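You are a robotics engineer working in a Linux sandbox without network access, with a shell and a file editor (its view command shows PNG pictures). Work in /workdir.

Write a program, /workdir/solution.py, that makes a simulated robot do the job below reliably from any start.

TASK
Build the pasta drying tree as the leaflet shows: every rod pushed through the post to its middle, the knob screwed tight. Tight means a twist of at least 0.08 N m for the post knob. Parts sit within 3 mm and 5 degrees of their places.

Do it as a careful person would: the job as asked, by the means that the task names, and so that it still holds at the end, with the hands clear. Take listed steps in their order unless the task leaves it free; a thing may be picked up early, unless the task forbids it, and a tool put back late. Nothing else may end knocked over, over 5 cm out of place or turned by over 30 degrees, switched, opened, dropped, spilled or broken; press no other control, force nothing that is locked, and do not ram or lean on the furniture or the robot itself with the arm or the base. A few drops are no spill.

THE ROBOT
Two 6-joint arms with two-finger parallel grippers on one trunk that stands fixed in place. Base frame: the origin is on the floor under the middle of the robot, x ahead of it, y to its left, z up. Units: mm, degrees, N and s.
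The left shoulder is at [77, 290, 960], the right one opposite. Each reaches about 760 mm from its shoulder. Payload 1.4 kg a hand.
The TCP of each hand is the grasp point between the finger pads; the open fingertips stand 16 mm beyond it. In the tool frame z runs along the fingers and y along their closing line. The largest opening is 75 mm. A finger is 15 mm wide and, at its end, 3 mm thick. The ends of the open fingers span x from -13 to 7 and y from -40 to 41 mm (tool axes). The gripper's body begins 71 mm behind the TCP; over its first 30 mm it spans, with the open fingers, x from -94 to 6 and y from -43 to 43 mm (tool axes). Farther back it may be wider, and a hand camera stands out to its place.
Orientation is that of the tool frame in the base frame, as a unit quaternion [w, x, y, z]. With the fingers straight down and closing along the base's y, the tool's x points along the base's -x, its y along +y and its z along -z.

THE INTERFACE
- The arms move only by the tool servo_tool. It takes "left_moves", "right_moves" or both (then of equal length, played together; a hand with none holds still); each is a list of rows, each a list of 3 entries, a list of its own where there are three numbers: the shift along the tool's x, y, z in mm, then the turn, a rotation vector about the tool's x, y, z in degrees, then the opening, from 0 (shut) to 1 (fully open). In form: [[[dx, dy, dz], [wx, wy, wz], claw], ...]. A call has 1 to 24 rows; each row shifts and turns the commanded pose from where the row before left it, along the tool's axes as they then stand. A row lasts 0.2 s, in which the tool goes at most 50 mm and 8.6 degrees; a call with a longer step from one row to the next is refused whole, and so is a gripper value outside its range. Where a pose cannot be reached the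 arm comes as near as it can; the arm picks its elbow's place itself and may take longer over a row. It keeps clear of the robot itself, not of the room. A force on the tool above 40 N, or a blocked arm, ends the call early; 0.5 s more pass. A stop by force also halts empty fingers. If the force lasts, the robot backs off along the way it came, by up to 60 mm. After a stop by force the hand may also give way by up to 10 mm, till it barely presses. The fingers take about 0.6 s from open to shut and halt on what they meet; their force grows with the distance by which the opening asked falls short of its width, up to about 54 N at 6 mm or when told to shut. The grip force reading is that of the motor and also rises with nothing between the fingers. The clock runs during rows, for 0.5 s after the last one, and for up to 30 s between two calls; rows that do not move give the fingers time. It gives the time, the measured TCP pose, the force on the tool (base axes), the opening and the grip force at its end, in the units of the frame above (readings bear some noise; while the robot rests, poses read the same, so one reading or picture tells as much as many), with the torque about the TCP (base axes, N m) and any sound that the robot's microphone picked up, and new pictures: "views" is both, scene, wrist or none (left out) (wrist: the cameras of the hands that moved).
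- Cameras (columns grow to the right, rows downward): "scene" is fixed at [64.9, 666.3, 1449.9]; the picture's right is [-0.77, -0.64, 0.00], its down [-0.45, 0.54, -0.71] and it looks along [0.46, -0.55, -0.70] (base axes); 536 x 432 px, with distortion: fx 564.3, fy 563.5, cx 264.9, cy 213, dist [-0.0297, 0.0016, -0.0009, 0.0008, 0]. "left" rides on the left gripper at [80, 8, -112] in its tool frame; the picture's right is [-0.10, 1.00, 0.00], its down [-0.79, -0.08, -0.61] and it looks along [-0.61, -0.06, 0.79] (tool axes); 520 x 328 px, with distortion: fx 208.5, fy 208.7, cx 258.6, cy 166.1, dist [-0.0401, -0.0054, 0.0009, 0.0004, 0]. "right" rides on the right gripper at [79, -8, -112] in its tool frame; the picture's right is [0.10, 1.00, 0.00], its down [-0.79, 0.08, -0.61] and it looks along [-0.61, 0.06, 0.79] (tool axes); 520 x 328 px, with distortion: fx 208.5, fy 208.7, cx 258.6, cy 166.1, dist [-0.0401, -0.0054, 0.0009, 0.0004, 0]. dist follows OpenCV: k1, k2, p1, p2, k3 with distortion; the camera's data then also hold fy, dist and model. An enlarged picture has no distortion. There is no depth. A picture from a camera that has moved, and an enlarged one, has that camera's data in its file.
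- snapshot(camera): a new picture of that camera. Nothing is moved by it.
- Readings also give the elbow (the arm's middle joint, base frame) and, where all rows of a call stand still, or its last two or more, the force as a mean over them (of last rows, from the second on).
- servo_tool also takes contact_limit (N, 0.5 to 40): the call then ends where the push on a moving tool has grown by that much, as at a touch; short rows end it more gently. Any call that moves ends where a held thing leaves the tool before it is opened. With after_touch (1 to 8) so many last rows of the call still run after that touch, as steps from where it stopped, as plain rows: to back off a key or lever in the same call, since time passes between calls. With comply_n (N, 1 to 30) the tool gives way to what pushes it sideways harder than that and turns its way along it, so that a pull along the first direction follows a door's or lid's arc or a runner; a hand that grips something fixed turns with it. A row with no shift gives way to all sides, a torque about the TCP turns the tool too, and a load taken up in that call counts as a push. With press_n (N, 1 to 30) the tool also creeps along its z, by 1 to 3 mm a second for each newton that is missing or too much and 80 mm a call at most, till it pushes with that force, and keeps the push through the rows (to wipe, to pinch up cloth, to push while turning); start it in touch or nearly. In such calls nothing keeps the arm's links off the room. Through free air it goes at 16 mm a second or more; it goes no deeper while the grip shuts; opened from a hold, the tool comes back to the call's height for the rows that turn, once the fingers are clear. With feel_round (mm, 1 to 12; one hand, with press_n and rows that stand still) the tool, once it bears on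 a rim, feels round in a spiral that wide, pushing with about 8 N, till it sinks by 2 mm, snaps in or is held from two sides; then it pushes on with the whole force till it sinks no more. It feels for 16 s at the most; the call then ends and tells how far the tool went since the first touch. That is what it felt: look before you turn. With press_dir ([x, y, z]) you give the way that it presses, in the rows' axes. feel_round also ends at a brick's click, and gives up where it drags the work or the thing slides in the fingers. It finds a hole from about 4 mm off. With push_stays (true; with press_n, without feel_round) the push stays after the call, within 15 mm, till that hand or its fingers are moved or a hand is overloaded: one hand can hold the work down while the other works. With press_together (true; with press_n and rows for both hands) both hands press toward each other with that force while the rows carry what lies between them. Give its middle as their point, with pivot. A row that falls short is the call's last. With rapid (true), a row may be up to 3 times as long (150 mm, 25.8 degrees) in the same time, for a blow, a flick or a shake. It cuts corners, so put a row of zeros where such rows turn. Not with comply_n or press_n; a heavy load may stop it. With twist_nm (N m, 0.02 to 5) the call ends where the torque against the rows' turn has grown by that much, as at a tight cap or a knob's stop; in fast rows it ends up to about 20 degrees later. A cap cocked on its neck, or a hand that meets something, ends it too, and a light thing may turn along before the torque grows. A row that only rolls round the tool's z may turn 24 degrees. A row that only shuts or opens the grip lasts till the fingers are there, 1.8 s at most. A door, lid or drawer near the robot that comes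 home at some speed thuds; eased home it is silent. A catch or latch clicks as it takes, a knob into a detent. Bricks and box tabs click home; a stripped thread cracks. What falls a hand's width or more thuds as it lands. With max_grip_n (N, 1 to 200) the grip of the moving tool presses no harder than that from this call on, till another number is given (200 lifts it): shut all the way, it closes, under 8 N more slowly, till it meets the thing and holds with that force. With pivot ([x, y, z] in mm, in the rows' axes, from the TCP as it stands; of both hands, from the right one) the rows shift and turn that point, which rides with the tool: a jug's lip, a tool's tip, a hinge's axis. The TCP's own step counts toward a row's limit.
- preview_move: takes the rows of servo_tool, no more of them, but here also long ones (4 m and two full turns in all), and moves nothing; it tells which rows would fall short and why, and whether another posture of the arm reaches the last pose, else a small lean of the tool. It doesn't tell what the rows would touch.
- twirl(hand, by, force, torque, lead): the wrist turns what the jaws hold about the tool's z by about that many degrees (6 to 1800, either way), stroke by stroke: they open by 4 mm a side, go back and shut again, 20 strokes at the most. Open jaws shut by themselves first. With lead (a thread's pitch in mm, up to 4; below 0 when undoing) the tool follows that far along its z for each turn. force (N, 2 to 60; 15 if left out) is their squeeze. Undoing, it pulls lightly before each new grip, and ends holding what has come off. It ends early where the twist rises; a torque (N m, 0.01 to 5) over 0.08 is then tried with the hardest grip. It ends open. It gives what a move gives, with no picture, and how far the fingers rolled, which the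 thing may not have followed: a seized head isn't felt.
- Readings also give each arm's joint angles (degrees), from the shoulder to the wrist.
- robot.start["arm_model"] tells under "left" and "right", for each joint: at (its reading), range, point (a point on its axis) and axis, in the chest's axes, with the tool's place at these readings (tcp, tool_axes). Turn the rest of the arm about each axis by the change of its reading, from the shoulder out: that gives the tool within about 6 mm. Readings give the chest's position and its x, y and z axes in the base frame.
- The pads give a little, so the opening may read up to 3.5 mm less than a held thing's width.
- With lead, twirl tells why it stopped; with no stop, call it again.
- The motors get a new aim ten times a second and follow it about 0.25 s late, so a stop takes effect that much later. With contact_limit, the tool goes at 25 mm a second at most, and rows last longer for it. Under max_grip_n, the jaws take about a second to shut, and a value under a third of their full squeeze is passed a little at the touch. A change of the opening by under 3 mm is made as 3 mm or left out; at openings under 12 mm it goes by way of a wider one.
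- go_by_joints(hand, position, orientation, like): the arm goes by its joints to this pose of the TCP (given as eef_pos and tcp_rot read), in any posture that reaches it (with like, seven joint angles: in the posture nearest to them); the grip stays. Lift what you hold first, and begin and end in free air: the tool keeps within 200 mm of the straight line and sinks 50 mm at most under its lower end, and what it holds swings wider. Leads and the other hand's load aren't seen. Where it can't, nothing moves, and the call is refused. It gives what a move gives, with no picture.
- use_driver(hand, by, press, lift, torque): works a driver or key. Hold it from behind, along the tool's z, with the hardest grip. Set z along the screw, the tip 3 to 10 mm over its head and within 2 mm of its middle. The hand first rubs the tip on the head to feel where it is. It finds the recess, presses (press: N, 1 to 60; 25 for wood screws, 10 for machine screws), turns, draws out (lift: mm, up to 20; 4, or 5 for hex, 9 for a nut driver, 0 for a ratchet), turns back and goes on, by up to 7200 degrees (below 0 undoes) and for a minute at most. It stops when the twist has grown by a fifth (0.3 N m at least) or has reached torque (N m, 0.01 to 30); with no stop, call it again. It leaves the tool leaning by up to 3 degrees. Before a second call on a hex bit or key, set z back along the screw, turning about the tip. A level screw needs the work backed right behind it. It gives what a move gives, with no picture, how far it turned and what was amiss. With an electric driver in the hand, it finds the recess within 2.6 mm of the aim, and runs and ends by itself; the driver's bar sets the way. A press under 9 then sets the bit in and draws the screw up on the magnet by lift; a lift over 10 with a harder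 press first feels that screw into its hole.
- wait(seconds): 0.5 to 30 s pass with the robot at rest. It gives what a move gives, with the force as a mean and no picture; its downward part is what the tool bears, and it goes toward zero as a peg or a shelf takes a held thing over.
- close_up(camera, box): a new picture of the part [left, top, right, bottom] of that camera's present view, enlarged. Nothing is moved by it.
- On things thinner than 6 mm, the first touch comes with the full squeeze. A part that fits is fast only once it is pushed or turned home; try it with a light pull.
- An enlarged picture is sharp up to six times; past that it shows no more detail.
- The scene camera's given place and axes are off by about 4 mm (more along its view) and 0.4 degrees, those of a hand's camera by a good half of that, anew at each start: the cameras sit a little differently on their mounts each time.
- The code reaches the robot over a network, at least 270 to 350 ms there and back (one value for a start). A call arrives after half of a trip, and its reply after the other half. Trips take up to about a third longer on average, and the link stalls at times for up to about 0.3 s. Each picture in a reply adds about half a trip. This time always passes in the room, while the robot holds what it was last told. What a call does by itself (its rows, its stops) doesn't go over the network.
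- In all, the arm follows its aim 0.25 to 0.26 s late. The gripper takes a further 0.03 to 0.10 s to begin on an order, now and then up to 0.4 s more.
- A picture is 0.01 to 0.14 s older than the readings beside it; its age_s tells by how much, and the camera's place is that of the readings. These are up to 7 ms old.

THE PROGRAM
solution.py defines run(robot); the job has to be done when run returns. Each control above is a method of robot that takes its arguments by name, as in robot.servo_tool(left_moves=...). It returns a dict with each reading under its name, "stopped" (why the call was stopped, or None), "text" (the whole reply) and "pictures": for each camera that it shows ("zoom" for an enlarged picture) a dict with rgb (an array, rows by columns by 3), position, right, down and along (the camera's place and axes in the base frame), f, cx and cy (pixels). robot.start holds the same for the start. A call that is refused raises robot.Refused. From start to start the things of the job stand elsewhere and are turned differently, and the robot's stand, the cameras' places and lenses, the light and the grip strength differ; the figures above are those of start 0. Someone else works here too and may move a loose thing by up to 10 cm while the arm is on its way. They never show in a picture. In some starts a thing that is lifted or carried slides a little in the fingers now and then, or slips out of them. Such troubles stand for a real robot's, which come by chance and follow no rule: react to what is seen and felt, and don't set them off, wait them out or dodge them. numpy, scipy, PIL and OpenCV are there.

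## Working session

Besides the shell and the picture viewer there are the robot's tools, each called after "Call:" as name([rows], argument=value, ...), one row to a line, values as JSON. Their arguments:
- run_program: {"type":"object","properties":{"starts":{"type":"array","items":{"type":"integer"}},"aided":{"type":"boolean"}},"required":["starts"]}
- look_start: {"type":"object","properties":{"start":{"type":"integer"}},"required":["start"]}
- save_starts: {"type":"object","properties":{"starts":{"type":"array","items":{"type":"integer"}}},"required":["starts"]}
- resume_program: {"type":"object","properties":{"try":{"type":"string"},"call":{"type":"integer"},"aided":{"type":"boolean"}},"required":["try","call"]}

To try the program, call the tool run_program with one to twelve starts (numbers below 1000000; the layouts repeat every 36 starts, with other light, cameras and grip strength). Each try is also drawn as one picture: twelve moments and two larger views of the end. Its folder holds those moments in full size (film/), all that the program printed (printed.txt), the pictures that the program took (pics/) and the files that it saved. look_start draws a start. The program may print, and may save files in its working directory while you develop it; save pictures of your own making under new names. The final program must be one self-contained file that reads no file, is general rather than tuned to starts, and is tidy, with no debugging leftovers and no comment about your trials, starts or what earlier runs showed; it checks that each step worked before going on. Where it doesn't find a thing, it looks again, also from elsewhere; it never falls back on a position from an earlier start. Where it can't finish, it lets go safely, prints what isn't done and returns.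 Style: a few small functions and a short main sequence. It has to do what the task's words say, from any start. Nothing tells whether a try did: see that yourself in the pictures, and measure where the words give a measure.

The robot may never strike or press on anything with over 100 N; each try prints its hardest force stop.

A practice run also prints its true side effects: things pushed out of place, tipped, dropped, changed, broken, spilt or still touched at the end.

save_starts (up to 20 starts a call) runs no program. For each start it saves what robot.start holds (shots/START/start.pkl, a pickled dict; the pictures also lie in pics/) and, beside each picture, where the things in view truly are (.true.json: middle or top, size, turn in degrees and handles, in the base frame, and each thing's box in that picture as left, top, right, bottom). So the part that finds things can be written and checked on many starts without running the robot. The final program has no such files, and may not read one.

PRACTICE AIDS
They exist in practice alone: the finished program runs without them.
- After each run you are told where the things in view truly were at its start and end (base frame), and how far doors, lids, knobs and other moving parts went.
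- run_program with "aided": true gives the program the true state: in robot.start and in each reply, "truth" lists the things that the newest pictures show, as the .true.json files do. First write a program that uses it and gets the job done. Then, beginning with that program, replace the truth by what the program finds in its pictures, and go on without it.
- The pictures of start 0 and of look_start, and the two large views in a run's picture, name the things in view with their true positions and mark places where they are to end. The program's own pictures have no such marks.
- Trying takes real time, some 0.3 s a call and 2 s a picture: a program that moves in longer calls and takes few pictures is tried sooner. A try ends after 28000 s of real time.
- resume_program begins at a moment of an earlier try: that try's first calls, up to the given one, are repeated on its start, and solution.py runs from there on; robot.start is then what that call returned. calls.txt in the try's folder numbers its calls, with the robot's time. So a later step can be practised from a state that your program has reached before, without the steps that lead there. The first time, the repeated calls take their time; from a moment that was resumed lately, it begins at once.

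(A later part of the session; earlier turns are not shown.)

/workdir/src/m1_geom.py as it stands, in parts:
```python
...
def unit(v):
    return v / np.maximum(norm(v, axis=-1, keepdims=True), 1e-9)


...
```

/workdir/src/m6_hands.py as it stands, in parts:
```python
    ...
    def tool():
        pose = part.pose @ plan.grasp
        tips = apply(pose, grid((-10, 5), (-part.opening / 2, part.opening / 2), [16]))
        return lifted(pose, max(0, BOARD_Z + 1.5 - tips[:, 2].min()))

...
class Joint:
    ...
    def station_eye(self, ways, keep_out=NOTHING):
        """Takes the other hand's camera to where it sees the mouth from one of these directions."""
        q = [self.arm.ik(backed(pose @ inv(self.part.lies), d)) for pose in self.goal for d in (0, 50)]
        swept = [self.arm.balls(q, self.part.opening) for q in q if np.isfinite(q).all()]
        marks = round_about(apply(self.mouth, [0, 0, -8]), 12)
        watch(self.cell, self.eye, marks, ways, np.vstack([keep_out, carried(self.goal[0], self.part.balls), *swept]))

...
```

```bash
cd /workdir; cat src/m5_see.py src/m6_hands.py
```

```text
# ---------------------------------------------------------------- keeping track of parts

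ARM_DOUBT = np.array([2.5, 2.5, 2.5, .5, .5, .5])


def freedom(thing):
    """The frame in which an arm or a part may be off, by how much as a rule, and by how much after a mishap."""
    if isinstance(thing, Arm):
        return thing.tool, thing.doubt * ARM_DOUBT, thing.doubt * ARM_DOUBT * 1.5
    if isinstance(thing.on, Arm):
        return np.eye(4), (1.5, .6, 1.5, 1.2, 1.5, .8), (6, .5, 6, 3, 6, 1)
    if thing.on:
        on_axis = shift(*-thing.lies[:2, 3], 0) @ thing.lies
        return on_axis, (.3, .3, 3, .6, .6, 0), (0, 0, 12, 0, 0, 0)
    return shift(thing.lies[:3, 3]), (2.5, 2.5, .8, .6, .6, 2), (14, 14, 1, 1.5, 1.5, 6)


def displaced(thing, state, v):
    pivot = freedom(thing)[0]
    return pivot @ twist(v) @ inv(pivot) @ state


def unhidden(cell, part):
    """A part's outline without what the other parts hide."""
    others = [p for p in cell.parts if p is not part and p.known and p.pose[2, 3] > part.pose[2, 3] - 40]
    balls = np.vstack([NOTHING] + [carried(inv(part.pose) @ p.pose, p.balls) for p in others])
    balls = balls[cdist(balls[:, :3], part.balls[:, :3]).min(1) < 160]

    def shape(eye):
        outline = part.shape(eye)
        outline = outline[outline[:, 7] > 0]
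        return only(outline, ~behind_balls(outline[:, :3], eye, balls))
    return shape


def fit_state(views, start, shapes, reaches):
    """Fits the poses of some arms and parts to the views; start has each one's pose on what bears it."""
    arms, pivots = [thing for thing in start if isinstance(thing, Arm)], [freedom(thing)[0] for thing in start]
    chains = [(pivot, inv(pivot) @ state) for pivot, state in zip(pivots, start.values())]
    fixed = {part.on: frame_of(part.on) for part in shapes}
    as_taken = [(arm, arm.tool, [view for view in views if view.arm is arm]) for arm in arms]

    def state(x):
        return {thing: a @ twist(v) @ b for thing, (a, b), v in zip(start, chains, x.reshape(-1, 6))}

    def model(x):
        poses = state(x)
        for part in shapes:
            poses[part] = poses.get(part.on, fixed[part.on]) @ poses[part]
        return [(tool @ inv(poses[arm]) @ poses[part], shapes[part], *own)
                for arm, tool, own in as_taken for part in shapes]

    fit = Fit(views, model, np.ravel([freedom(thing)[1] for thing in start]), reaches)
    fit.state, fit.pairs = state(fit.x), list(itertools.product(arms, shapes))
    fit.things = model(fit.x) #dev
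    return fit


def weak(fit):
    """The arms and parts whose outlines lie badly on the pictures."""
    supports = [fit.support(k) for k in range(len(fit.pairs))]
    return [thing for pair, (found, shown) in zip(fit.pairs, supports) if found < .6 * shown - 2 for thing in pair]


def observe(cell, views, *parts, guesses=()):
    """Measures parts (bearers first) and the arms that took the views; guesses are other places for the parts."""
    shapes = {part: unhidden(cell, part) for part in parts}
    start = {**{view.arm: view.arm.tool for view in views}, **{part: part.lies for part in parts}}
    wide, coarse = [view for view in views if view.zoom < 1.01], (7, 4, 2)
    fits = [fit_state(wide, {**start, **guess}, shapes, coarse) for guess in [{}, *guesses]]
    best = max(fits, key=lambda fit: fit.score)
    scores = [int(f.score) for f in fits] #dev
    for _ in range(24):
        if suspects := weak(best):
            thing = suspects[cell.random.integers(len(suspects))]
            guess = {thing: displaced(thing, start[thing], cell.random.normal(0, freedom(thing)[2]))}
            fit = fit_state(wide, {**best.state, **guess}, shapes, coarse)
            best = fit if fit.score > best.score + 4 else best
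            scores.append(int(fit.score)) #dev
    fit = fit_state(views, best.state, shapes, (2.5, 1.5, .8))
    noted(views, fit, start, scores) #dev
    for part in parts:
        found, shown = fit.support(*[k for k, pair in enumerate(fit.pairs) if pair[1] is part])
        if found < max(12, .42 * shown):
            raise Missing(part)
    for thing, pose in fit.state.items():
        if isinstance(thing, Arm):
            thing.base, thing.doubt = pose @ inv(thing.tool) @ thing.base, .03
        else:
            thing.lies = pose


def viewpoints(cell, eye, marks, wanted, keep_out):
    """Poses from which a hand's camera sees the marks from about one of the wanted directions, best first."""
    options, wanted, focus = [], unit(np.array(wanted, float)), marks.mean(0)
    hiding = eye.partner.bulk()
    for _ in range(3000):
        ideal = wanted[cell.random.integers(len(wanted))]
        way, far = unit(ideal + cell.random.normal(0, .3, 3)), cell.random.uniform(125, 260)
        camera = (frame(focus + far * way, cell.random.normal(size=3), -way)
                  @ turn(Y, cell.random.uniform(-28, 28)) @ turn(X, -20))
        q = eye.ik(camera @ inv(eye.camera))
        if eye.slack(q) > 4:
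            hidden = behind_balls(marks, camera[:3, 3], hiding).mean()
            options.append((6 * norm(way - ideal) + 6 * hidden + far / 50 + norm((q - eye.q) * TRAVEL) / 150, q))
    obstacles = np.vstack([cell.things(), hiding, keep_out])
    for _, q in sorted(options, key=lambda option: option[0]):
        if cell.clearance(eye, q, obstacles)[0] > 22:
            yield eye.fk(q)


def watch(cell, eye, marks, wanted, keep_out):
    for pose in itertools.islice(viewpoints(cell, eye, marks, wanted, keep_out), 8):
        with contextlib.suppress(Trouble):
            return cell.travel(eye, pose)
    raise Trouble(f"the {eye.name} hand finds no place to look from")


def round_about(point, size):
    return point + size * np.vstack([np.eye(3), -np.eye(3)])


# ---------------------------------------------------------------- picking and placing

# A goal lists the poses that a held part has to go through: where it is wanted, a free one before that, and more.
Plan = collections.namedtuple("Plan", "merit arm grasp goal pose", defaults=[None] * 4)


def best_of(plans):
    return max(plans, key=lambda plan: plan.merit, default=Plan(-99))


def lifted(pose, height):
    return shift(0, 0, height) @ pose


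def backed(pose, distance):
    return pose @ shift(0, 0, -distance)


def alike(cell, part, pose):
    """The poses in which a part looks the same as in this one."""
    if part in cell.rods:
        return [frame(pose[:3, 3], -Z, end * pose[:3, 2]) for end in (1, -1)]
    return [pose @ turn(Z, a) for a in range(0, 360, 15 if part is cell.knob else 180)]


def goals_over(cell, part, place):
    """The goals for a part that is to be lowered onto a place."""
    return [[pose, lifted(pose, 47)] for pose in alike(cell, part, place)]


def uses_of(cell, part, grasps, goals, obstacles=None):
    """For each arm and grasp that can serve one of the goals, the plan that does so best."""
    def plan(arm, grasp, goal):
        tools = [pose @ grasp for pose in goal]
        merit = cell.merit(arm, tools + [backed(tool, 45) for tool in tools[:2]], obstacles, part.opening)
        if merit > 0:
            merit = min(merit, cell.merit(arm, tools[1:2], obstacles, part.opening, carried(inv(grasp), part.balls)))
        return Plan(merit, arm, grasp, goal)

    obstacles = cell.things(part) if obstacles is None else obstacles
    holds = [(part.on, inv(part.lies))] if isinstance(part.on, Arm) else itertools.product(cell.arms, grasps)
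    uses = [best_of(plan(arm, grasp, goal) for goal in goals) for arm, grasp in holds]
    return [use for use in uses if use.merit > 0]


def best_pick(cell, part, place, uses):
    """The one of these uses for which the part is best picked up at a place."""
    if isinstance(part.on, Arm):
        return best_of(uses)
    obstacles, plans = cell.things(part), []
    for use, pose in itertools.product(uses, alike(cell, part, place)):
        tool = pose @ use.grasp
        ease = cell.merit(use.arm, [tool, backed(tool, 60), lifted(tool, 50)], obstacles, part.opening)
        plans.append(use._replace(merit=.9 * min(ease, use.merit) + .1 * max(ease, use.merit), pose=pose))
    return best_of(plans)


def gripping(arm):
    return -5 < arm.width - arm.holds.width < 3


def check_grip(arm):
    if not gripping(arm):
        raise Trouble(f"the {arm.holds.name} is not in the hand")


def pick(cell, part, plan):
    def tool():
        pose = part.pose @ plan.grasp
        tips = apply(pose, grid((-10, 5), (-part.opening / 2, part.opening / 2), [16]))
        return lifted(pose, max(0, BOARD_Z + 1.5 - tips[:, 2].min()))

    arm = plan.arm
    part.put(plan.pose)
    cell.park(arm.partner)
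    arm.opening = part.opening
    cell.travel(arm, backed(tool(), 60))
    observe(cell, [arm.look()], part)
    arm.glide(backed(tool(), 24))
    observe(cell, [arm.look()], part)
    arm.glide(tool(), step=5)
    arm.settle(tool(), 2)
    arm.set_fingers(0, max_grip_n=part.grip)
    part.put(part.pose, arm)
    check_grip(arm)
    arm.way_out = lifted(arm.tool, 50)
    arm.glide(lifted(arm.tool, 15), arm.way_out, step=8)
    check_grip(arm)
    observe(cell, [arm.look()], part)


def let_go(arm, on=None):
    part = arm.holds
    part.put(part.pose, on)
    arm.set_fingers(part.opening)


def put_down(cell, part, place):
    arm = part.on
    cell.travel(arm, lifted(place, 45) @ inv(part.lies))
    observe(cell, [arm.look()], part)
    arm.glide(lifted(place, 12) @ inv(part.lies), lifted(place, -3) @ inv(part.lies), step=4)
    check_grip(arm)
    let_go(arm)
    part.put(shift((part.pose - place)[:3, 3] * [1, 1, 0]) @ place)
    arm.glide(backed(arm.tool, 55))
    observe(cell, [arm.look()], part)


def free_places(cell, part, keep_clear):
    """Places on the board where a part would lie clear of the other things."""
    obstacles = np.vstack([cell.things(part), keep_clear])
    for x, y, yaw, spin in cell.random.uniform((-150, -170, -180, -45), (100, 250, 180, 45), (3000, 4)):
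        place = cell.board @ shift(x, y, 0) @ turn(Z, yaw) @ part.resting
        if part is cell.post:
            place = place @ turn(Z, heading(part.pose[2, :2]) + spin)
        balls = carried(place, part.balls)
        x, y, _ = apply(inv(cell.board), balls[:, :3]).T
        if -152 < x.min() and x.max() < 104 and -175 < y.min() and y.max() < 255 and gap(balls, obstacles) > 18:
            yield place


def set_aside(cell, part, keep_clear, uses=()):
    """Lays a part down elsewhere, if possible where it can be picked up for one of the uses."""
    held = isinstance(part.on, Arm)
    with hand_freed(part):
        places = [(best_pick(cell, part, place, uses).merit, place)
                  for place in itertools.islice(free_places(cell, part, keep_clear), 60)]
    grasps = [g for g in part.grasps if held or best_pick(cell, part, part.pose, [Plan(99, a, g) for a in cell.arms]).merit > 0]
    plans = []
    for worth, place in sorted(places, key=lambda option: -option[0]):
        goals = goals_over(cell, part, place)[:None if held else 1]
        plan = best_pick(cell, part, part.pose, uses_of(cell, part, grasps, goals))
        if plan.merit > 0:
            plans.append(plan._replace(merit=min(plan.merit, 20) + min(worth, 20)))
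        if len(plans) == 8:
            break
    if not plans:
        raise Trouble(f"the {part.name} cannot be moved")
    if not held:
        pick(cell, part, best_of(plans))
    put_down(cell, part, best_of(plans).goal[0])


@contextlib.contextmanager
def hand_freed(part):
    """Lets a part count as lying for a while, to plan how it could be picked up."""
    lies, on = part.lies, part.on
    part.lies, part.on = part.pose, None
    yield
    part.lies, part.on = lies, on


def round_the_tree(cell):
    return np.array([[*cell.site[:3, 3], 130]])


def fetch(cell, part, grasps, goals):
    """Takes a part so that it can be brought to one of the goals, and gives that goal."""
    for arm in cell.arms:
        if arm.holds and arm.holds is not part:
            set_aside(cell, arm.holds, round_the_tree(cell))
    for _ in range(4):
        plan = best_pick(cell, part, part.pose, uses_of(cell, part, grasps, goals))
        log('fetch', part.name, plan.arm and plan.arm.name, round(plan.merit, 1), plan.arm and untwist(plan.grasp)) #dev
        if plan.merit > 0:
            if not isinstance(part.on, Arm):
                pick(cell, part, plan)
            return plan.goal
        with hand_freed(part):
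            uses = uses_of(cell, part, grasps, goals)
        set_aside(cell, part, round_the_tree(cell) if part is cell.knob else NOTHING, uses)
    raise Trouble(f"the {part.name} cannot be brought to its place")


# ---------------------------------------------------------------- fitting parts together

class Joint:
    """A held part whose nose has to go into a mouth on another part; both have their z along that way."""

    def __init__(self, cell, part, nose, base, goal, depth):
        self.cell, self.part, self.nose, self.base, self.goal, self.depth = cell, part, nose, base, goal, depth
        self.arm, self.eye = part.on, part.on.partner
        self.mouth_on_base = inv(base.pose) @ backed(goal[0] @ nose, depth)

    @property
    def mouth(self):
        return self.base.pose @ self.mouth_on_base

    @property
    def error(self):
        return untwist(inv(self.mouth) @ self.part.pose @ self.nose)

    def tool_at(self, depth, lean=np.eye(4)):
        return self.mouth @ lean @ shift(0, 0, depth) @ inv(self.part.lies @ self.nose)

    def station_eye(self, ways, keep_out=NOTHING):
        """Takes the other hand's camera to where it sees the mouth from one of these directions."""
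        q = [self.arm.ik(backed(pose @ inv(self.part.lies), d)) for pose in self.goal for d in (0, 50)]
        swept = [self.arm.balls(q, self.part.opening) for q in q if np.isfinite(q).all()]
        marks = round_about(apply(self.mouth, [0, 0, -8]), 12)
        watch(self.cell, self.eye, marks, ways, np.vstack([keep_out, carried(self.goal[0], self.part.balls), *swept]))

    def see(self, guesses=()):
        check_grip(self.arm)
        views = [self.arm.look(), self.eye.look(), self.eye.look(round_about(self.mouth[:3, 3], 45))]
        observe(self.cell, views, self.base, self.part, guesses=guesses)
        log('   joint', self.error, self.arm.force) #dev

    def line_up(self, gap, tolerance, lean=np.eye(4)):
        """Brings the nose squarely before the mouth."""
        arm = self.arm
        run_up = arm.run_up(self.tool_at(-gap - 12, lean), self.tool_at(-gap, lean))
        lags = [untwist(inv(arm.tool) @ arm.wanted)]
        for k in range(14):
            arm.close_in(self.tool_at(-gap, lean) @ twist(np.mean(lags[-3:], 0)), run_up)
            lags.append(untwist(inv(arm.tool) @ arm.wanted))
            log('   by readings', self.error) #dev
            if norm(self.error[:2]) < tolerance + .05 * k:
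                self.see()
                if norm(self.error[:2]) < tolerance + .05 * k:
                    return
        raise Trouble(f"the {self.part.name} cannot be lined up")

    def seat(self):
        """Presses the part home lightly, with a little wriggling."""
        arm, way = self.arm, self.mouth[:3, 2]
        arm.glide(shift(way * (4 - self.error[2])) @ arm.wanted, step=2)
        depths = []
        while not depths or depths[-1] < self.depth - 1.2:
            if len(depths) > 3 and depths[-1] < depths[-4] + 1:
                raise Trouble(f"the {self.part.name} does not go in")
            arm.press = (self.part.lies @ self.nose)[:3, 3], 2.5 * way
            depth = min(self.error[2] + 5, self.depth + 1)
            arm.glide(*[self.tool_at(depth, turn(Z, a)) for a in (0, 2.5, -2.5, 0)], step=4)
            self.see()
            depths.append(self.error[2])
        arm.press = None
        arm.glide(self.tool_at(self.depth + 2), step=2)


def slot_in(cell, part, grasps, base, home, nose, depth):
    """Fetches a part and lowers it into its place on the base, which it bears along from then on."""
    goal = fetch(cell, part, grasps, goals_over(cell, part, base.pose @ home))
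    joint = Joint(cell, part, shift(0, 0, nose) @ turn(X, 180), base, goal, depth)
    cell.travel(joint.arm, joint.tool_at(-22))
    joint.station_eye([turn(Z, a)[:3, :3] @ (base.pose[:3, 0] + .6 * Z) for a in (45, 135, 225, 315)])
    joint.see()
    joint.line_up(2, .8)
    joint.seat()
    let_go(joint.arm)
    joint.arm.glide(backed(joint.arm.tool, 55))
    observe(cell, [joint.arm.look(), joint.eye.look()], base, part)
    log('   seated', joint.error) #dev
    if np.abs(joint.error - [0, 0, depth, 0, 0, 0]).max() > 3:
        raise Trouble(f"the {part.name} does not sit in its place")
    base.put(base.pose, part)
```

```bash
cd /workdir; cat src/m7_steps.py
```

```text
# ---------------------------------------------------------------- the feet and the post

POST_GRASPS = POST["grasps"][:90]       # those from which the hand's camera sees the tenon


def choose_site(cell):
    """Picks the place for the lower foot at which the post is easiest to stand on the feet."""
    def ease(site):
        feet = np.vstack([carried(site @ turn(Z, a), cell.lower.balls) for a in (0, 90)])
        uses = uses_of(cell, cell.post, POST_GRASPS, goals_over(cell, cell.post, lifted(site, 12)), feet)
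        return best_pick(cell, cell.post, cell.post.pose, uses).merit - abs(site[1, 3]) / 25

    x, y = cell.board[:2, 3]
    cell.site = max((shift(np.clip(400, x - 70, x - 5), np.clip(left, y - 30, y + 140), BOARD_Z + 12) @ turn(Z, yaw)
                     for left, yaw in grid((0, 45), (-24, -32, -40, -48))), key=ease)
    log('site', untwist(cell.site), ease(cell.site)) #dev


def lay_lower_foot(cell):
    lower, site = cell.lower, cell.site
    if gap(carried(cell.knob.pose, cell.knob.balls), round_the_tree(cell)) < 8:
        set_aside(cell, cell.knob, round_the_tree(cell))
    if gap(carried(cell.cross.pose, cell.cross.balls), carried(site, lower.balls)) < 16:
        set_aside(cell, cell.cross, carried(site, lower.balls))
    while lower.on or min(norm(untwist(inv(pose) @ lower.pose) * [1, 1, 1, 1, 1, 2]) for pose in alike(cell, lower, site)) > 18:
        goal = fetch(cell, lower, lower.grasps, goals_over(cell, lower, site))
        put_down(cell, lower, goal[0])


def mount_cross_foot(cell):
    lay_lower_foot(cell)
    slot_in(cell, cell.cross, cell.cross.grasps[:4], cell.lower, turn(Z, 90), -12, 24)


def stand_post(cell):
    slot_in(cell, cell.post, POST_GRASPS, cell.cross, shift(0, 0, 12) @ turn(Z, 90), -TENON, TENON)


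# ---------------------------------------------------------------- turning the tree

PITCH = 42      # of a hand at the top of the post


def on_axis(cell, height, azimuth):
    return hand_pose(apply(cell.post.pose, [0, 0, height]), azimuth, PITCH)


def see_tree(cell, views, *more, turns=()):
    """Measures the post together with its top rods, which show how it is turned."""
    post, rods = cell.post, sorted((rod for rod in cell.rods if rod.on is cell.post), key=lambda rod: rod.lies[2, 3])
    before = post.pose
    observe(cell, views, post, *rods[-2:], *more, guesses=[{post: before @ turn(Z, a)} for a in turns])
    return wrap(heading(post.pose[:3, 0]) - heading(before[:3, 0]))


def reach_top(cell, height, sweep, opening):
    """Puts open fingers round the top of the tree so that they can swing so far; gives the arm and its azimuth."""
    def merit(arm, azimuth):
        poses = [backed(on_axis(cell, height, azimuth + a), d) for a, d in grid((0, sweep, sweep / 2), (0, 45))]
        return cell.merit(arm, poses, cell.things(cell.post, cell.knob), opening)

    worth, arm, azimuth = max(((merit(arm, a), arm, a) for arm in cell.arms for a in range(-100, 101, 5)),
                              key=lambda option: option[0])
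    log('reach_top', arm.name, azimuth, sweep, round(worth, 1)) #dev
    if worth < 0:
        raise Trouble("the top of the post is out of reach")
    cell.park(arm.partner)
    arm.opening = opening
    cell.travel(arm, backed(on_axis(cell, height, azimuth), 45))
    see_tree(cell, [arm.look()])
    arm.glide(on_axis(cell, height, azimuth), step=6)
    arm.settle(on_axis(cell, height, azimuth), 1.5)
    return arm, azimuth


def turn_tree(cell, angle):
    post, count = cell.post, int(abs(angle) / 61) + 1
    for _ in range(count):
        arm, azimuth = reach_top(cell, POST_TOP - 9, angle / count, post.opening)
        arm.set_fingers(0, max_grip_n=30)
        arm.glide(on_axis(cell, POST_TOP - 9, azimuth + angle / count), step=12)
        post.lies = post.lies @ turn(Z, angle / count)
        arm.set_fingers(post.opening)
        arm.glide(backed(arm.tool, 45))
        see_tree(cell, [arm.look()], turns=-np.sign(angle) * np.array([6, 12]))


# ---------------------------------------------------------------- the rods

LEAN = 3        # how far the post gives way in its socket
THREADED = 36   # how deep a rod goes before it is gripped anew


def leaned(pose, way, angle):
    """The post tipped over the rim of its shoulder."""
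    edge = frame(pose[:3, 3], way, Z) @ shift(POST_R, 0, 0)
    return edge @ turn(Y, angle) @ inv(edge) @ pose


def rod_goals(bore):
    first = THREADED - POST_R - ROD_END
    return [[bore @ turn(X, end) @ shift(0, 0, z) @ turn(Z, roll) for z in (first, first - 65, first - 130)]
            for end, roll in grid((0, 180), (-70, -60, -50, -40, 40, 50, 60, 70))]


def choose_rod(cell, hole):
    """A rod, and the turn of the tree, that suit this hole."""
    post, standing = cell.post, cell.post.lies
    rods = [arm.holds for arm in cell.arms if arm.holds in cell.rods]
    loose = sorted((rod for rod in cell.rods if rod.on is None), key=lambda rod: norm((rod.pose - standing)[:2, 3]))
    rods = rods or [rod for side in (1, -1) for rod in [r for r in loose if side * (r.pose - standing)[1, 3] > 0][:1]]
    options = []
    for angle in [0] if rods[0].on else sorted(range(-84, 91, 6), key=abs):
        post.lies = standing @ turn(Z, angle)
        uses = uses_of(cell, rods[0], rods[0].grasps, rod_goals(post.pose @ hole))
        options += [(best_pick(cell, rod, rod.pose, uses).merit - 5 * (angle != 0) - abs(angle) / 12, angle, rod)
                    for rod in rods]
    post.lies = standing
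    log('choose', [(round(o[0]), o[1]) for o in options if o[0] > -20]) #dev
    return max(options, key=lambda option: option[0])[1:]


def thread_rod(cell, hole):
    """Brings a rod so far into the hole that it stays there."""
    post = cell.post
    angle, rod = choose_rod(cell, hole)
    if angle:
        turn_tree(cell, angle)
    goal = fetch(cell, rod, rod.grasps, rod_goals(post.pose @ hole))
    joint = Joint(cell, rod, shift(0, 0, ROD_END), post, goal, THREADED)
    arm, way = joint.arm, unit(goal[0][:3, 2] * [1, 1, 0])
    dip = turn(joint.mouth[:3, :3].T @ np.cross(Z, way), LEAN)
    cell.travel(arm, backed(joint.tool_at(-22, dip), 45))
    arm.glide(backed(joint.tool_at(30, dip), 45))
    far_side = chain(joint.mouth[:3, 3], apply(joint.mouth, [0, 0, 180]), 12)
    joint.station_eye([.8 * Z - .6 * arm.side * np.cross(way, Z) + ahead * way for ahead in (-.2, .3)], far_side)
    joint.see()
    arm.way_out = joint.tool_at(-22, dip)
    arm.glide(backed(joint.tool_at(-22, dip), 45), arm.way_out)
    joint.line_up(3, .8, dip)
    upright = post.pose
    given = [{post: leaned(upright, way, LEAN * k / 2)} for k in (1, 2)]
    arm.glide(shift(way * (8 - joint.error[2])) @ arm.wanted, step=2)
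    joint.see(given)
    if joint.error[2] < 3:
        raise Trouble("the rod missed its hole")
    for _ in range(4):
        line = leaned(upright, way, LEAN) @ joint.mouth_on_base
        arm.glide(line @ shift(0, 0, THREADED) @ inv(rod.lies @ joint.nose), step=2)
        joint.see(given)
        if joint.error[2] > THREADED - 8:
            break
    else:
        raise Trouble("the rod does not go in")
    grasp, depth = inv(rod.lies), joint.error[2]
    arm.glide(upright @ joint.mouth_on_base @ shift(0, 0, depth) @ inv(rod.lies @ joint.nose), step=2)
    let_go(arm)
    post.put(upright)
    rod.put(joint.mouth @ shift(0, 0, depth - ROD_END), post)
    return rod, arm, grasp


def centre_rod(cell, rod, arm, grasp):
    """Pushes a threaded rod to its middle, with the other hand's camera beside the hole."""
    post, eye = cell.post, arm.partner
    bore = shift(*-rod.lies[:2, 3], 0) @ rod.lies
    way, grasp = unit(rod.pose[:3, 2] * [1, 1, 0]), shift(0, 0, -130) @ grasp

    def offset():
        return (inv(bore) @ rod.lies)[2, 3]

    def see(guesses):
        views = [arm.look(), eye.look(), eye.look(round_about((post.pose @ bore)[:3, 3], 50))]
        observe(cell, views, post, rod, guesses=guesses)
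        log('   offset', round(offset(), 1), 'lean', untwist(inv(frame([0, 0, 0], way, Z)) @ frame([0, 0, 0], way, post.pose[:3, 2]))[3:5], arm.force) #dev

    def slid():
        return [{rod: rod.lies @ shift(0, 0, d)} for d in (-16, -8, 8, 16)]

    def along(pose, z):
        return pose @ bore @ shift(0, 0, z) @ grasp

    def after(carried_to, *poses):
        return [{post: pose, rod: bore @ shift(0, 0, (inv(pose @ bore) @ carried_to)[2, 3])} for pose in poses]

    see([{post: leaned(post.pose, way, LEAN)}])
    for _ in range(4):
        upright, sign = post.pose, -np.sign(offset())
        arm.glide(along(upright, offset()), step=10)
        see([])
        arm.settle(along(post.pose, offset()), 1)
        arm.set_fingers(0, max_grip_n=6)
        held, given = inv(arm.tool) @ rod.pose, leaned(upright, sign * way, LEAN)
        for _ in range(10):
            left = -offset()
            stroke = left if abs(left) < 8 else sign * min(40, abs(left) - 5)
            arm.glide(given @ bore @ shift(0, 0, offset() + stroke) @ inv(held), step=4)
            guesses = after(arm.tool @ held, post.pose, upright, given, shift(sign * way * 10) @ given)
            post.lies, rod.lies = guesses[2].values()
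            see(guesses)
            held = inv(arm.tool) @ rod.pose
            if sign * offset() > -1:
                break
        arm.glide(upright @ rod.lies @ inv(held), step=2)
        arm.set_fingers(rod.opening)
        post.lies = upright
        see(slid() + [{post: given}])
        if abs(offset()) < 1.3:
            arm.glide(backed(arm.tool, 45))
            return
    raise Trouble("the rod is not at its middle")


def fit_rod(cell, hole):
    centre_rod(cell, *thread_rod(cell, hole))


# ---------------------------------------------------------------- the knob

STUD = 12       # how far it stands out of the post
STROKE = 60


def set_knob(cell):
    knob, post = cell.knob, cell.post
    top = shift(apply(post.pose, [0, 0, POST_TOP]))
    goals = [[top @ shift(0, 0, z) @ turn(Z, azimuth + a) for z, a in ((0, 0), (STUD + 24, 0), (5, -40))]
             for azimuth in range(-60, 91, 10)]
    goal = fetch(cell, knob, knob.grasps[:1], goals)
    goal[0] = post.pose @ shift(0, 0, POST_TOP) @ turn(Z, heading((inv(post.pose) @ goal[0])[:3, 0]))
    joint = Joint(cell, knob, turn(X, 180), post, goal, STUD)
    arm = joint.arm
    cell.travel(arm, joint.tool_at(-22))
    joint.station_eye([turn(Z, a)[:3, :3] @ arm.tool[:3, 2] * [1, 1, 0] for a in (70, -70)])
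    joint.see()
    joint.line_up(2, .7)
    arm.glide(lifted(arm.wanted, -10), step=2)
    joint.see()
    if joint.error[2] < 3:
        raise Trouble("the knob missed the stud")
    arm.press = knob.lies[:3, 3], -1.5 * Z
    arm.glide(joint.tool_at(joint.error[2] + 1, turn(Z, 40)), step=20)
    arm.press = None
    let_go(arm, post)
    arm.glide(backed(arm.tool, 45))


def tighten_knob(cell):
    """Turns the knob until it is down and takes the whole tree along."""
    knob, post = cell.knob, cell.post
    height = knob.lies[2, 3] + 24
    arm, azimuth = reach_top(cell, height, -STROKE, knob.opening)

    def stroke(grip, press):
        height = knob.lies[2, 3] + 24
        arm.glide(on_axis(cell, height, azimuth), step=30)
        arm.set_fingers(0, max_grip_n=grip)
        arm.press = np.zeros(3), -press * Z
        arm.glide(on_axis(cell, height, azimuth - STROKE), step=30 if grip < 10 else 15)
        arm.press = None
        arm.set_fingers(knob.width + 13)

    def turned():
        views = [arm.look(), arm.look(round_about(knob.pose[:3, 3], 45))]
        angle = see_tree(cell, views, knob, turns=range(-135, 0, 15))
        log('   knob', round(knob.lies[2, 3] - POST_TOP, 2), 'tree turned', round(angle, 1)) #dev
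        return angle < -12

    for _ in range(30):
        stroke(8, 0)
        stroke(8, 0)
        if turned() or knob.lies[2, 3] < POST_TOP + .2:
            stroke(20, 5)
            if turned() and knob.lies[2, 3] < POST_TOP + 1.5:
                arm.glide(backed(arm.tool, 45))
                return
    raise Trouble("the knob does not get tight")


def fit_knob(cell):
    if cell.knob.on is not cell.post:
        set_knob(cell)
    tighten_knob(cell)


# ---------------------------------------------------------------- the job

STEPS = [("find the parts", survey), ("choose the site", choose_site), ("lay the lower foot", lay_lower_foot),
         ("mount the cross foot", mount_cross_foot), ("stand the post", stand_post),
         *[(f"fit rod {k + 1}", functools.partial(fit_rod, hole=hole)) for k, hole in enumerate(HOLES)],
         ("screw the knob tight", fit_knob)]


def back_off(cell, arm):
    """Takes a hand out of where it may touch something, and notes if it has lost its load."""
    arm.press = None
    if arm.holds and not gripping(arm):
        arm.holds.put(None)
    if arm.holds:
        if arm.way_out is not None:
            arm.glide(arm.way_out, step=4)
        return
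    if arm.opening == 0:
        arm.set_fingers(min(FULL_OPEN, arm.width + 19))
    if cell.clearance(arm, arm.q, cell.things())[0] < 15:
        arm.glide(backed(arm.tool, 45), step=8)


def attempt(cell, step):
    """Tries a step several times, and tells whether it worked."""
    for _ in range(6):
        try:
            if cell.site is not None:
                find(cell, [part for part in cell.parts if part.lies is None])
            step(cell)
            return True
        except (Trouble, cell.robot.Refused) as trouble:
            print(trouble)
            log('TROUBLE', trouble, traceback.format_exc(limit=-4)) #dev
            if isinstance(trouble, Missing) and trouble.part.on is None and cell.cross.on is not trouble.part:
                trouble.part.put(None)
            for arm in cell.arms:
                with contextlib.suppress(Trouble, cell.robot.Refused):
                    back_off(cell, arm)
    return False


def withdraw(cell):
    """Lays down whatever is still held and takes the hands clear."""
    for arm in cell.arms:
        with contextlib.suppress(Trouble, cell.robot.Refused):
            if arm.holds:
                set_aside(cell, arm.holds, NOTHING)
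            cell.park(arm)


def run(robot):
    cell = Cell(robot)
    steps = list(STEPS)
    while steps and attempt(cell, steps[0][1]):
        steps.pop(0)
    withdraw(cell)
    print("Not done: " + ", ".join(name for name, _ in steps) if steps else "The tree is built.")
```

```bash
cd /workdir; cat dev/harness.py dev/mk.sh dev/lib.py dev/dry.py dev/see.py dev/util.py
```

```text
# ---------------------------------------------------------------- dev harness
import pickle, time, traceback, os
np.set_printoptions(precision=1, suppress=True, linewidth=220)
cv2.setNumThreads(1)
def log(*a): print('[%d]' % SPY.n, *a, file=open('log.txt', 'a'))
def record(*a): pickle.dump(a, open('rec.pkl', 'ab'))
class Spy:
    def __init__(s, robot, n=0):
        global SPY
        SPY = s; s.__dict__.update(r=robot, start=robot.start, first=robot.start, Refused=robot.Refused, n=n, last=robot.start, truth=[], pics=0, t0=time.time())
        s.note(robot.start)
    def note(s, r):
        new = r.get('truth') or []
        if new:
            names = {t['name'] for t in new}
            s.truth = new + [t for t in s.truth if t['name'] not in names]
    def __getattr__(s, name):
        if name.startswith('__'): raise AttributeError(name)
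        def f(**k):
            r = getattr(s.r, name)(**k); s.n += 1; s.note(r)
            for p in r.get('pictures', {}).values(): p['index'] = s.pics; s.pics += 1
            record('call', s.n, name, k, {a: b for a, b in r.items() if a != 'pictures'})
            if 'left_eef_pos' in r:
                s.last = r
                more = [l for l in r['text'].split('\n') if l.strip() and not l.startswith(('left_', 'right_', 'chest', 't:'))]
                if more and name == 'servo_tool': log('   said', more)
            return r
        return f
NAMES = dict(post='drilled post', knob='post knob', rod='drying rod')
def truth(part):
    T = [t for t in SPY.truth if t['name'] == NAMES.get(part.name, part.name)]
    if not T: return ''
    mid = apply(part.pose, [0, 0, dict(post=140, knob=19).get(part.name, 0)]) if part.known else np.zeros(3)
    t = min(T, key=lambda t: norm(t['centre'] - mid))
    return 'true %s y%d t%d err %s' % (np.array(t['centre'], int), t['yaw'], t['tilt'], (mid - t['centre']).round(0))
def snap(cell):
    def ref(o): return None if o is None else o.name if isinstance(o, Arm) else cell.parts.index(o)
    arms = [{k: v for k, v in a.__dict__.items() if k not in ('robot', 'wide', 'holds', 'partner')} for a in cell.arms]
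    more = {k: v for k, v in cell.__dict__.items() if isinstance(v, (np.ndarray, int, float))}
    return arms, [(p.lies, ref(p.on)) for p in cell.parts], more
def unsnap(cell, state):
    arms, parts, more = state
    for a, d in zip(cell.arms, arms): a.__dict__.update(d); a.holds = None
    for p, (lies, on) in zip(cell.parts, parts):
        p.lies, p.on = lies, None if on is None else getattr(cell, on) if isinstance(on, str) else cell.parts[on]
        if isinstance(on, str): p.on.holds = p
    cell.__dict__.update(more)
_look = Arm.look
def look(self, at=None):
    v = _look(self, at); v.index = SPY.pics - 1; return v
Arm.look = look
_observe = observe
def observe(cell, views, *parts, guesses=()):
    ix = cell.parts.index
    record('observe', SPY.n, snap(cell), [(v.index, v.arm.name, v.pose, v.q_read, v.zoom) for v in views], [ix(p) for p in parts], [{ix(p): T for p, T in g.items()} for g in guesses], SPY.truth)
    _observe(cell, views, *parts, guesses=guesses)
    log('     ', ' | '.join(p.name + ' ' + truth(p) for p in parts if truth(p))) if SPY.truth else 0
def noted(views, fit, start, scores):
    txt = []
    for thing, pose in fit.state.items():
        pivot = freedom(thing)[0]
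        txt.append('%s %s' % (thing.name[:5], untwist(inv(pivot) @ pose @ inv(start[thing]) @ pivot)))
    log('  obs', ' '.join(txt), ' '.join('%d/%d' % fit.support(k) for k in range(len(fit.pairs))), scores[:16])
    show('obs', views, fit.things)
def show(name, views, things=(), scale=1, cols=3):
    ims = overlay(views, things, scale)
    h = max(i.shape[0] for i in ims); w = max(i.shape[1] for i in ims); cols = min(cols, len(ims))
    out = np.zeros((h * ((len(ims) + cols - 1) // cols), w * cols, 3), np.uint8)
    for k, im in enumerate(ims): out[k // cols * h:k // cols * h + im.shape[0], k % cols * w:k % cols * w + im.shape[1]] = im
    cv2.imwrite('o%04d_%s.jpg' % (SPY.n, name), out[:, :, ::-1], [1, 88])
def checkpoint(cell, name, **extra):
    pickle.dump((SPY.n, SPY.first, snap(cell), extra), open('ck_%s.pkl' % name, 'wb'))
    log('=== checkpoint', name, 'call', SPY.n, 't', SPY.last['t'], 'real', int(time.time() - SPY.t0), 'cpu', int(time.process_time()))
def restore(robot, path):
    n, first, state, extra = pickle.load(open('/workdir/runs/' + path, 'rb'))
    spy = Spy(robot, n); spy.__dict__.update(start=first, first=first); cell = Cell(spy); unsnap(cell, state)
    record('start', first)
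    return cell, extra
def fresh(robot):
    record('start', robot.start)
    return Cell(Spy(robot))
def guarded(f):
    def run(robot):
        try: f(robot)
        except Exception: log('CRASH', traceback.format_exc())
    return run
def go(robot, resume=None, last=99):
    cell, x = restore(robot, resume) if resume else (fresh(robot), dict(step=0))
    for k, (name, step) in list(enumerate(STEPS))[x['step']:last + 1]:
        checkpoint(cell, str(k), step=k); log('=== STEP', k, name)
        if not attempt(cell, step):
            log('=== FAILED', name); print('FAILED', name); break
    else:
        checkpoint(cell, str(k + 1), step=k + 1); log('=== DONE')
    withdraw(cell)
#!/bin/bash
# mk.sh 'resume=..., last=...' [experiment.py] : sources + harness -> solution.py
cd /workdir; cat src/m*.py dev/draw.py dev/harness.py > solution.py
if [ -n "$2" ]; then cat dev/$2 >> solution.py; else printf '@guarded\ndef run(robot): go(robot, %s)\n' "$1" >> solution.py; fi
python3 -c "import ast;ast.parse(open('solution.py').read())" && wc -l solution.py
import glob,pickle,json,os,sys; sys.path.insert(0,'/workdir/dev')
from util import *
for f in sorted(glob.glob('/workdir/src/m*.py'))+['/workdir/dev/draw.py','/workdir/dev/harness.py']: exec(compile(open(f).read(),f,'exec'))
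def log(*a): print('[%d]'%SPY.n,*a)
def record(*a): pass
def start_truth(s):
    T={}
    for c in ['scene','left','right']:
        for t in json.load(open(f'/workdir/shots/{s}/pics/000_{c}.true.json'))['things']: T[(t['name'],tuple(t['centre']))]=t
    return list(T.values())
def true_board(s):
    T=start_truth(s); b=[t for t in T if t['name']=='dowel board'][0]
    ys=np.array([t['centre'][:2] for t in T if t['name']=='drying rod']); return shift(*b['centre'][:2],752)@turn(Z,-np.degrees(np.polyfit(ys[:,1],ys[:,0],1)[0]))
class Still:
    Refused=type('Refused',(Exception,),{})
    def __init__(s,start): s.start=start
def records(run,start=None):
    f=open(rdir(run,start)+'/rec.pkl','rb'); out=[]
    while True:
        try: out.append(pickle.load(f))
        except EOFError: return out
class Tape:
    """offline access to the observations of a run"""
    def __init__(s,run,start=None):
        s.dir=rdir(run,start); R=records(run,start); s.calls={r[1]:r[2:] for r in R if r[0]=='call'}
        s.obs={r[1]:r[2:] for r in R if r[0]=='observe'}
        s.files=sorted((f for f in glob.glob(s.dir+'/pics/*.png') if not os.path.basename(f).startswith('000_')),key=lambda f:int(os.path.basename(f).split('_')[0]))
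        os.makedirs('/tmp/off',exist_ok=True); os.chdir('/tmp/off')
        s.cell=Cell(Spy(Still([r for r in R if r[0]=='start'][0][1])))
    def picture(s,i):
        p=json.load(open(s.files[i][:-3]+'json')); p['rgb']=cv2.imread(s.files[i])[:,:,::-1].copy(); return p
    def at(s,n):
        state,V,parts,guesses,SPY.truth=s.obs[n]; SPY.n=n; c=s.cell; unsnap(c,copy.deepcopy(state)); views=[]
        for i,name,pose,q,zoom in V:
            a=getattr(c,name); p=s.picture(i)
            if zoom<1.01: p.update(fy=a.wide.focal[1],dist=a.wide.dist)
            v=View(p,pose,a.balance,zoom); v.arm,v.q_read,v.index=a,q,i; views.append(v)
        return c,views,[c.parts[k] for k in parts],[{c.parts[k]:T for k,T in g.items()} for g in guesses]
# kinematic dry run of the planner: dry.py START...
exec(open('/workdir/dev/lib.py').read())
import time
VERB='-v' in sys.argv
def log(*a):
    if a[0]=='TROUBLE': print(a[1],[l.split(' in ')[-1] for l in a[2].split(chr(10)) if 'File' in l])
    elif VERB: print(*a)
def play(self,path,**k):
    path=np.asarray(path); cell=CELL_; 
    if self.slack(path).min()<0: print('   slack',self.name,self.slack(path).min().round(1),traceback.extract_stack(limit=3)[0].name)
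    other=self.partner.bulk(); g=min(gap(self.balls(q,load=self.load),other) for q in path[::3])
    if g<8: print('   near partner',round(g),[(f.name,f.lineno) for f in traceback.extract_stack(limit=4)[:2]],self.tool[:3,3],self.partner.tool[:3,3])
    self.goal=self.q_read=path[-1]-self.offset; STAT['rows']+=len(path); STAT['calls']+=1
Arm.play=play; Arm.confirm=lambda s:None; Arm.look=lambda s,at=None:STAT.update(pics=STAT['pics']+1)
def set_fingers(s,o,**k):
    s.opening=o; s.width=o
    if o==0: s.width=min((p for p in CELL_.parts if p.known),key=lambda p:gap(carried(p.pose,p.balls),np.r_[s.tool[:3,3],0][None])).width-1
Arm.set_fingers=set_fingers
def observe(cell,views,*parts,guesses=()):
    if cell.knob in parts and cell.knob.on is cell.post:
        cell.knob.lies=shift(0,0,POST_TOP); cell.post.lies=cell.post.lies@turn(Z,-30)
_tt=turn_tree
def turn_tree(cell,angle): STAT['turns'].append(angle); _tt(cell,angle)
_sa=set_aside
def set_aside(cell,part,*a): STAT['aside'].append(part.name); _sa(cell,part,*a)
_f=fetch
def fetch(cell,part,g,goals):
    goal=_f(cell,part,g,goals); a=part.on
    STAT['merits'].append('%s%d'%(a.name[0],uses_of(cell,part,g,[goal])[0].merit)); return goal
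_r=Cell.route
def route(self,arm,goal,margin=22):
    try: return _r(self,arm,goal,margin)
    except Trouble:
        print('   q',arm.q,goal,arm.tool[:3,3],arm.fk(goal)[:3,3],'partner',arm.partner.tool[:3,3])
        for q in (arm.q,goal): print('   room',*[self.clearance(arm,q,ob,load=l) for l in (NOTHING,arm.load) for ob in (NOTHING,self.things(),arm.partner.bulk())])
        raise
Cell.route=route
for s in [int(a) for a in sys.argv[1:] if a!='-v']:
    t0=time.time(); STAT=dict(rows=0,calls=0,pics=0,turns=[],aside=[],merits=[])
    cell=CELL_=Cell(Spy(Still(pickle.load(open(f'/workdir/shots/{s}/start.pkl','rb'))))); SPY.truth=[]
    cell.board=true_board(s); x,y=cell.board[:2,3]
    cell.post.put(cell.board @ CRADLE)
    for rod, place in zip(cell.rods, RACK): rod.put(cell.board @ place)
    T={t['name']:t for t in start_truth(s)}
    for p,n in ((cell.lower,'lower foot'),(cell.cross,'cross foot'),(cell.knob,'post knob')):
        t=T.get(n,dict(centre=[x-100,y-100,771],yaw=0)); p.put(shift(t['centre'])@turn(Z,t['yaw'])@shift(0,0,-19*(p is cell.knob)))
    for name,step in STEPS[1:]:
        log('==',name)
        if not attempt(cell,step): print('FAILED',name); break
    withdraw(cell)
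    print(s,cell.board[:2,3].round(),untwist(cell.site)[[0,1,5]].round(),int(time.time()-t0),'s',STAT,flush=True)
import sys,glob,cv2,numpy as np
sys.path.insert(0,'/workdir/dev'); from util import mont,rdir
# see.py RUN[:START] cols size pattern...
r=sys.argv[1].split(':'); d=rdir(int(r[0]),r[1] if len(r)>1 else None); F=[f for p in sys.argv[4:] for f in sorted(glob.glob(d+'/'+p))]
mont([cv2.imread(f)[:,:,::-1] for f in F],'a',int(sys.argv[2]),[f.split('/')[-1][:-4] for f in F],float(sys.argv[3])); print(len(F))
import numpy as np, cv2, pickle
def load(run):
    import glob
    d=glob.glob(f'/workdir/runs/{run:03d}_*')[0]
    return pickle.load(open(d+'/log.pkl','rb'))
def mont(ims,name,cols=3,labels=None,size=None):
    h=max(i.shape[0] for i in ims); w=max(i.shape[1] for i in ims)
    out=np.zeros((h*((len(ims)+cols-1)//cols),w*cols,3),np.uint8)
    for k,im in enumerate(ims):
        im=np.ascontiguousarray(im).copy()
        if labels: cv2.putText(im,str(labels[k]),(4,18),0,0.6,(255,255,0),2)
        out[k//cols*h:k//cols*h+im.shape[0],k%cols*w:k%cols*w+im.shape[1]]=im
    if size: out=cv2.resize(out,None,fx=size,fy=size,interpolation=cv2.INTER_AREA)
    cv2.imwrite('/workdir/pics/'+name+'.png',out[:,:,::-1])
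def pics(L):
    return [(i,c,p) for i,(n,k,r,t) in enumerate(L) for c,p in r.get('pictures',{}).items()]
import glob
def rdir(run,start=None): return sorted(glob.glob(f'/workdir/runs/{run:03d}_*'+('' if start is None else f'start{start}')))[0]
def load(run,start=None): return pickle.load(open(rdir(run,start)+'/log.pkl','rb'))
```

```bash
cd /workdir; python3 - <<'E'
import re
def sub(f,a,b):
    s=open(f).read(); assert s.count(a)==1,(f,a,s.count(a)); open(f,'w').write(s.replace(a,b))
sub('src/m5_see.py','''        way, far = unit(ideal + cell.random.normal(0, .3, 3)), cell.random.uniform(125, 260)
''','''        way, far = unit(ideal + cell.random.normal(0, cell.random.uniform(.1, .7), 3)), cell.random.uniform(125, 280)
''')
sub('src/m7_steps.py','''    joint.station_eye([.8 * Z - .6 * arm.side * np.cross(way, Z) + ahead * way for ahead in (-.2, .3)], far_side)
''','''    beyond = unit(arm.tool[:3, 2] * [1, 1, 0] - (arm.tool[:3, 2] @ way) * way)
    joint.station_eye([.8 * Z + .6 * beyond + ahead * way for ahead in (-.2, .3)], far_side)
''')
sub('src/m7_steps.py','(-24, -32, -40, -48)','(-24, -32, -40, -48, -60, -72)')
E
cat > /tmp/ed.py <<'E'
def sub(f,a,b):
    f='/workdir/src/'+[x for x in __import__('os').listdir('/workdir/src') if x.startswith(f)][0]
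    s=open(f).read(); assert s.count(a)==1,(f,a,s.count(a)); open(f,'w').write(s.replace(a,b))
E
cp /tmp/ed.py dev/ed.py
export OMP_NUM_THREADS=1; (timeout 400 python3 dev/dry.py 16 1 > /tmp/d1.txt 2>&1 &) ; timeout 400 python3 dev/dry.py 19 0 > /tmp/d2.txt 2>&1; sleep 20; cat /tmp/d1.txt /tmp/d2.txt | cut -c1-400; dev/mk.sh 'last=4'
```

```text
16 [326. -81.] [321.   0. -60.] 43 s {'rows': 2922, 'calls': 250, 'pics': 371, 'turns': [12, -36, 6, -24, 48], 'aside': ['cross foot'], 'merits': ['r29', 'r29', 'l6', 'r23', 'l32', 'r32', 'l25', 'r21', 'l30', 'r32', 'r11', 'r25']}
   slack left -0.2 travel
1 [334.  14.] [329.   0. -48.] 41 s {'rows': 2927, 'calls': 250, 'pics': 371, 'turns': [-42, 12, -24, 78], 'aside': ['knob'], 'merits': ['r26', 'l24', 'l9', 'r29', 'l32', 'r32', 'l32', 'r17', 'l32', 'r32', 'r31', 'r25']}
19 [328. -30.] [323.   0. -60.] 44 s {'rows': 2849, 'calls': 246, 'pics': 368, 'turns': [12, -36, 6, -24, 72], 'aside': [], 'merits': ['l29', 'l26', 'l4', 'r23', 'l32', 'r32', 'l25', 'r21', 'l32', 'r32', 'r30', 'r25']}
   near partner 5 [('thread_rod', 135), ('travel', 142)] [ 398.2 -311.1  821.8] [ 245.  310. 1020.]
   near partner 7 [('fit_rod', 218), ('thread_rod', 136)] [ 333.6   68.5 1022.7] [ 245.  310. 1020.]
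0 [484.  43.] [414.  13. -32.] 45 s {'rows': 2971, 'calls': 245, 'pics': 369, 'turns': [6, 30, -12, 30], 'aside': ['knob'], 'merits': ['l29', 'l20', 'l17', 'r30', 'l25', 'r20', 'r31', 'r27', 'r24', 'l25', 'l24', 'l24']}
1865 solution.py
```

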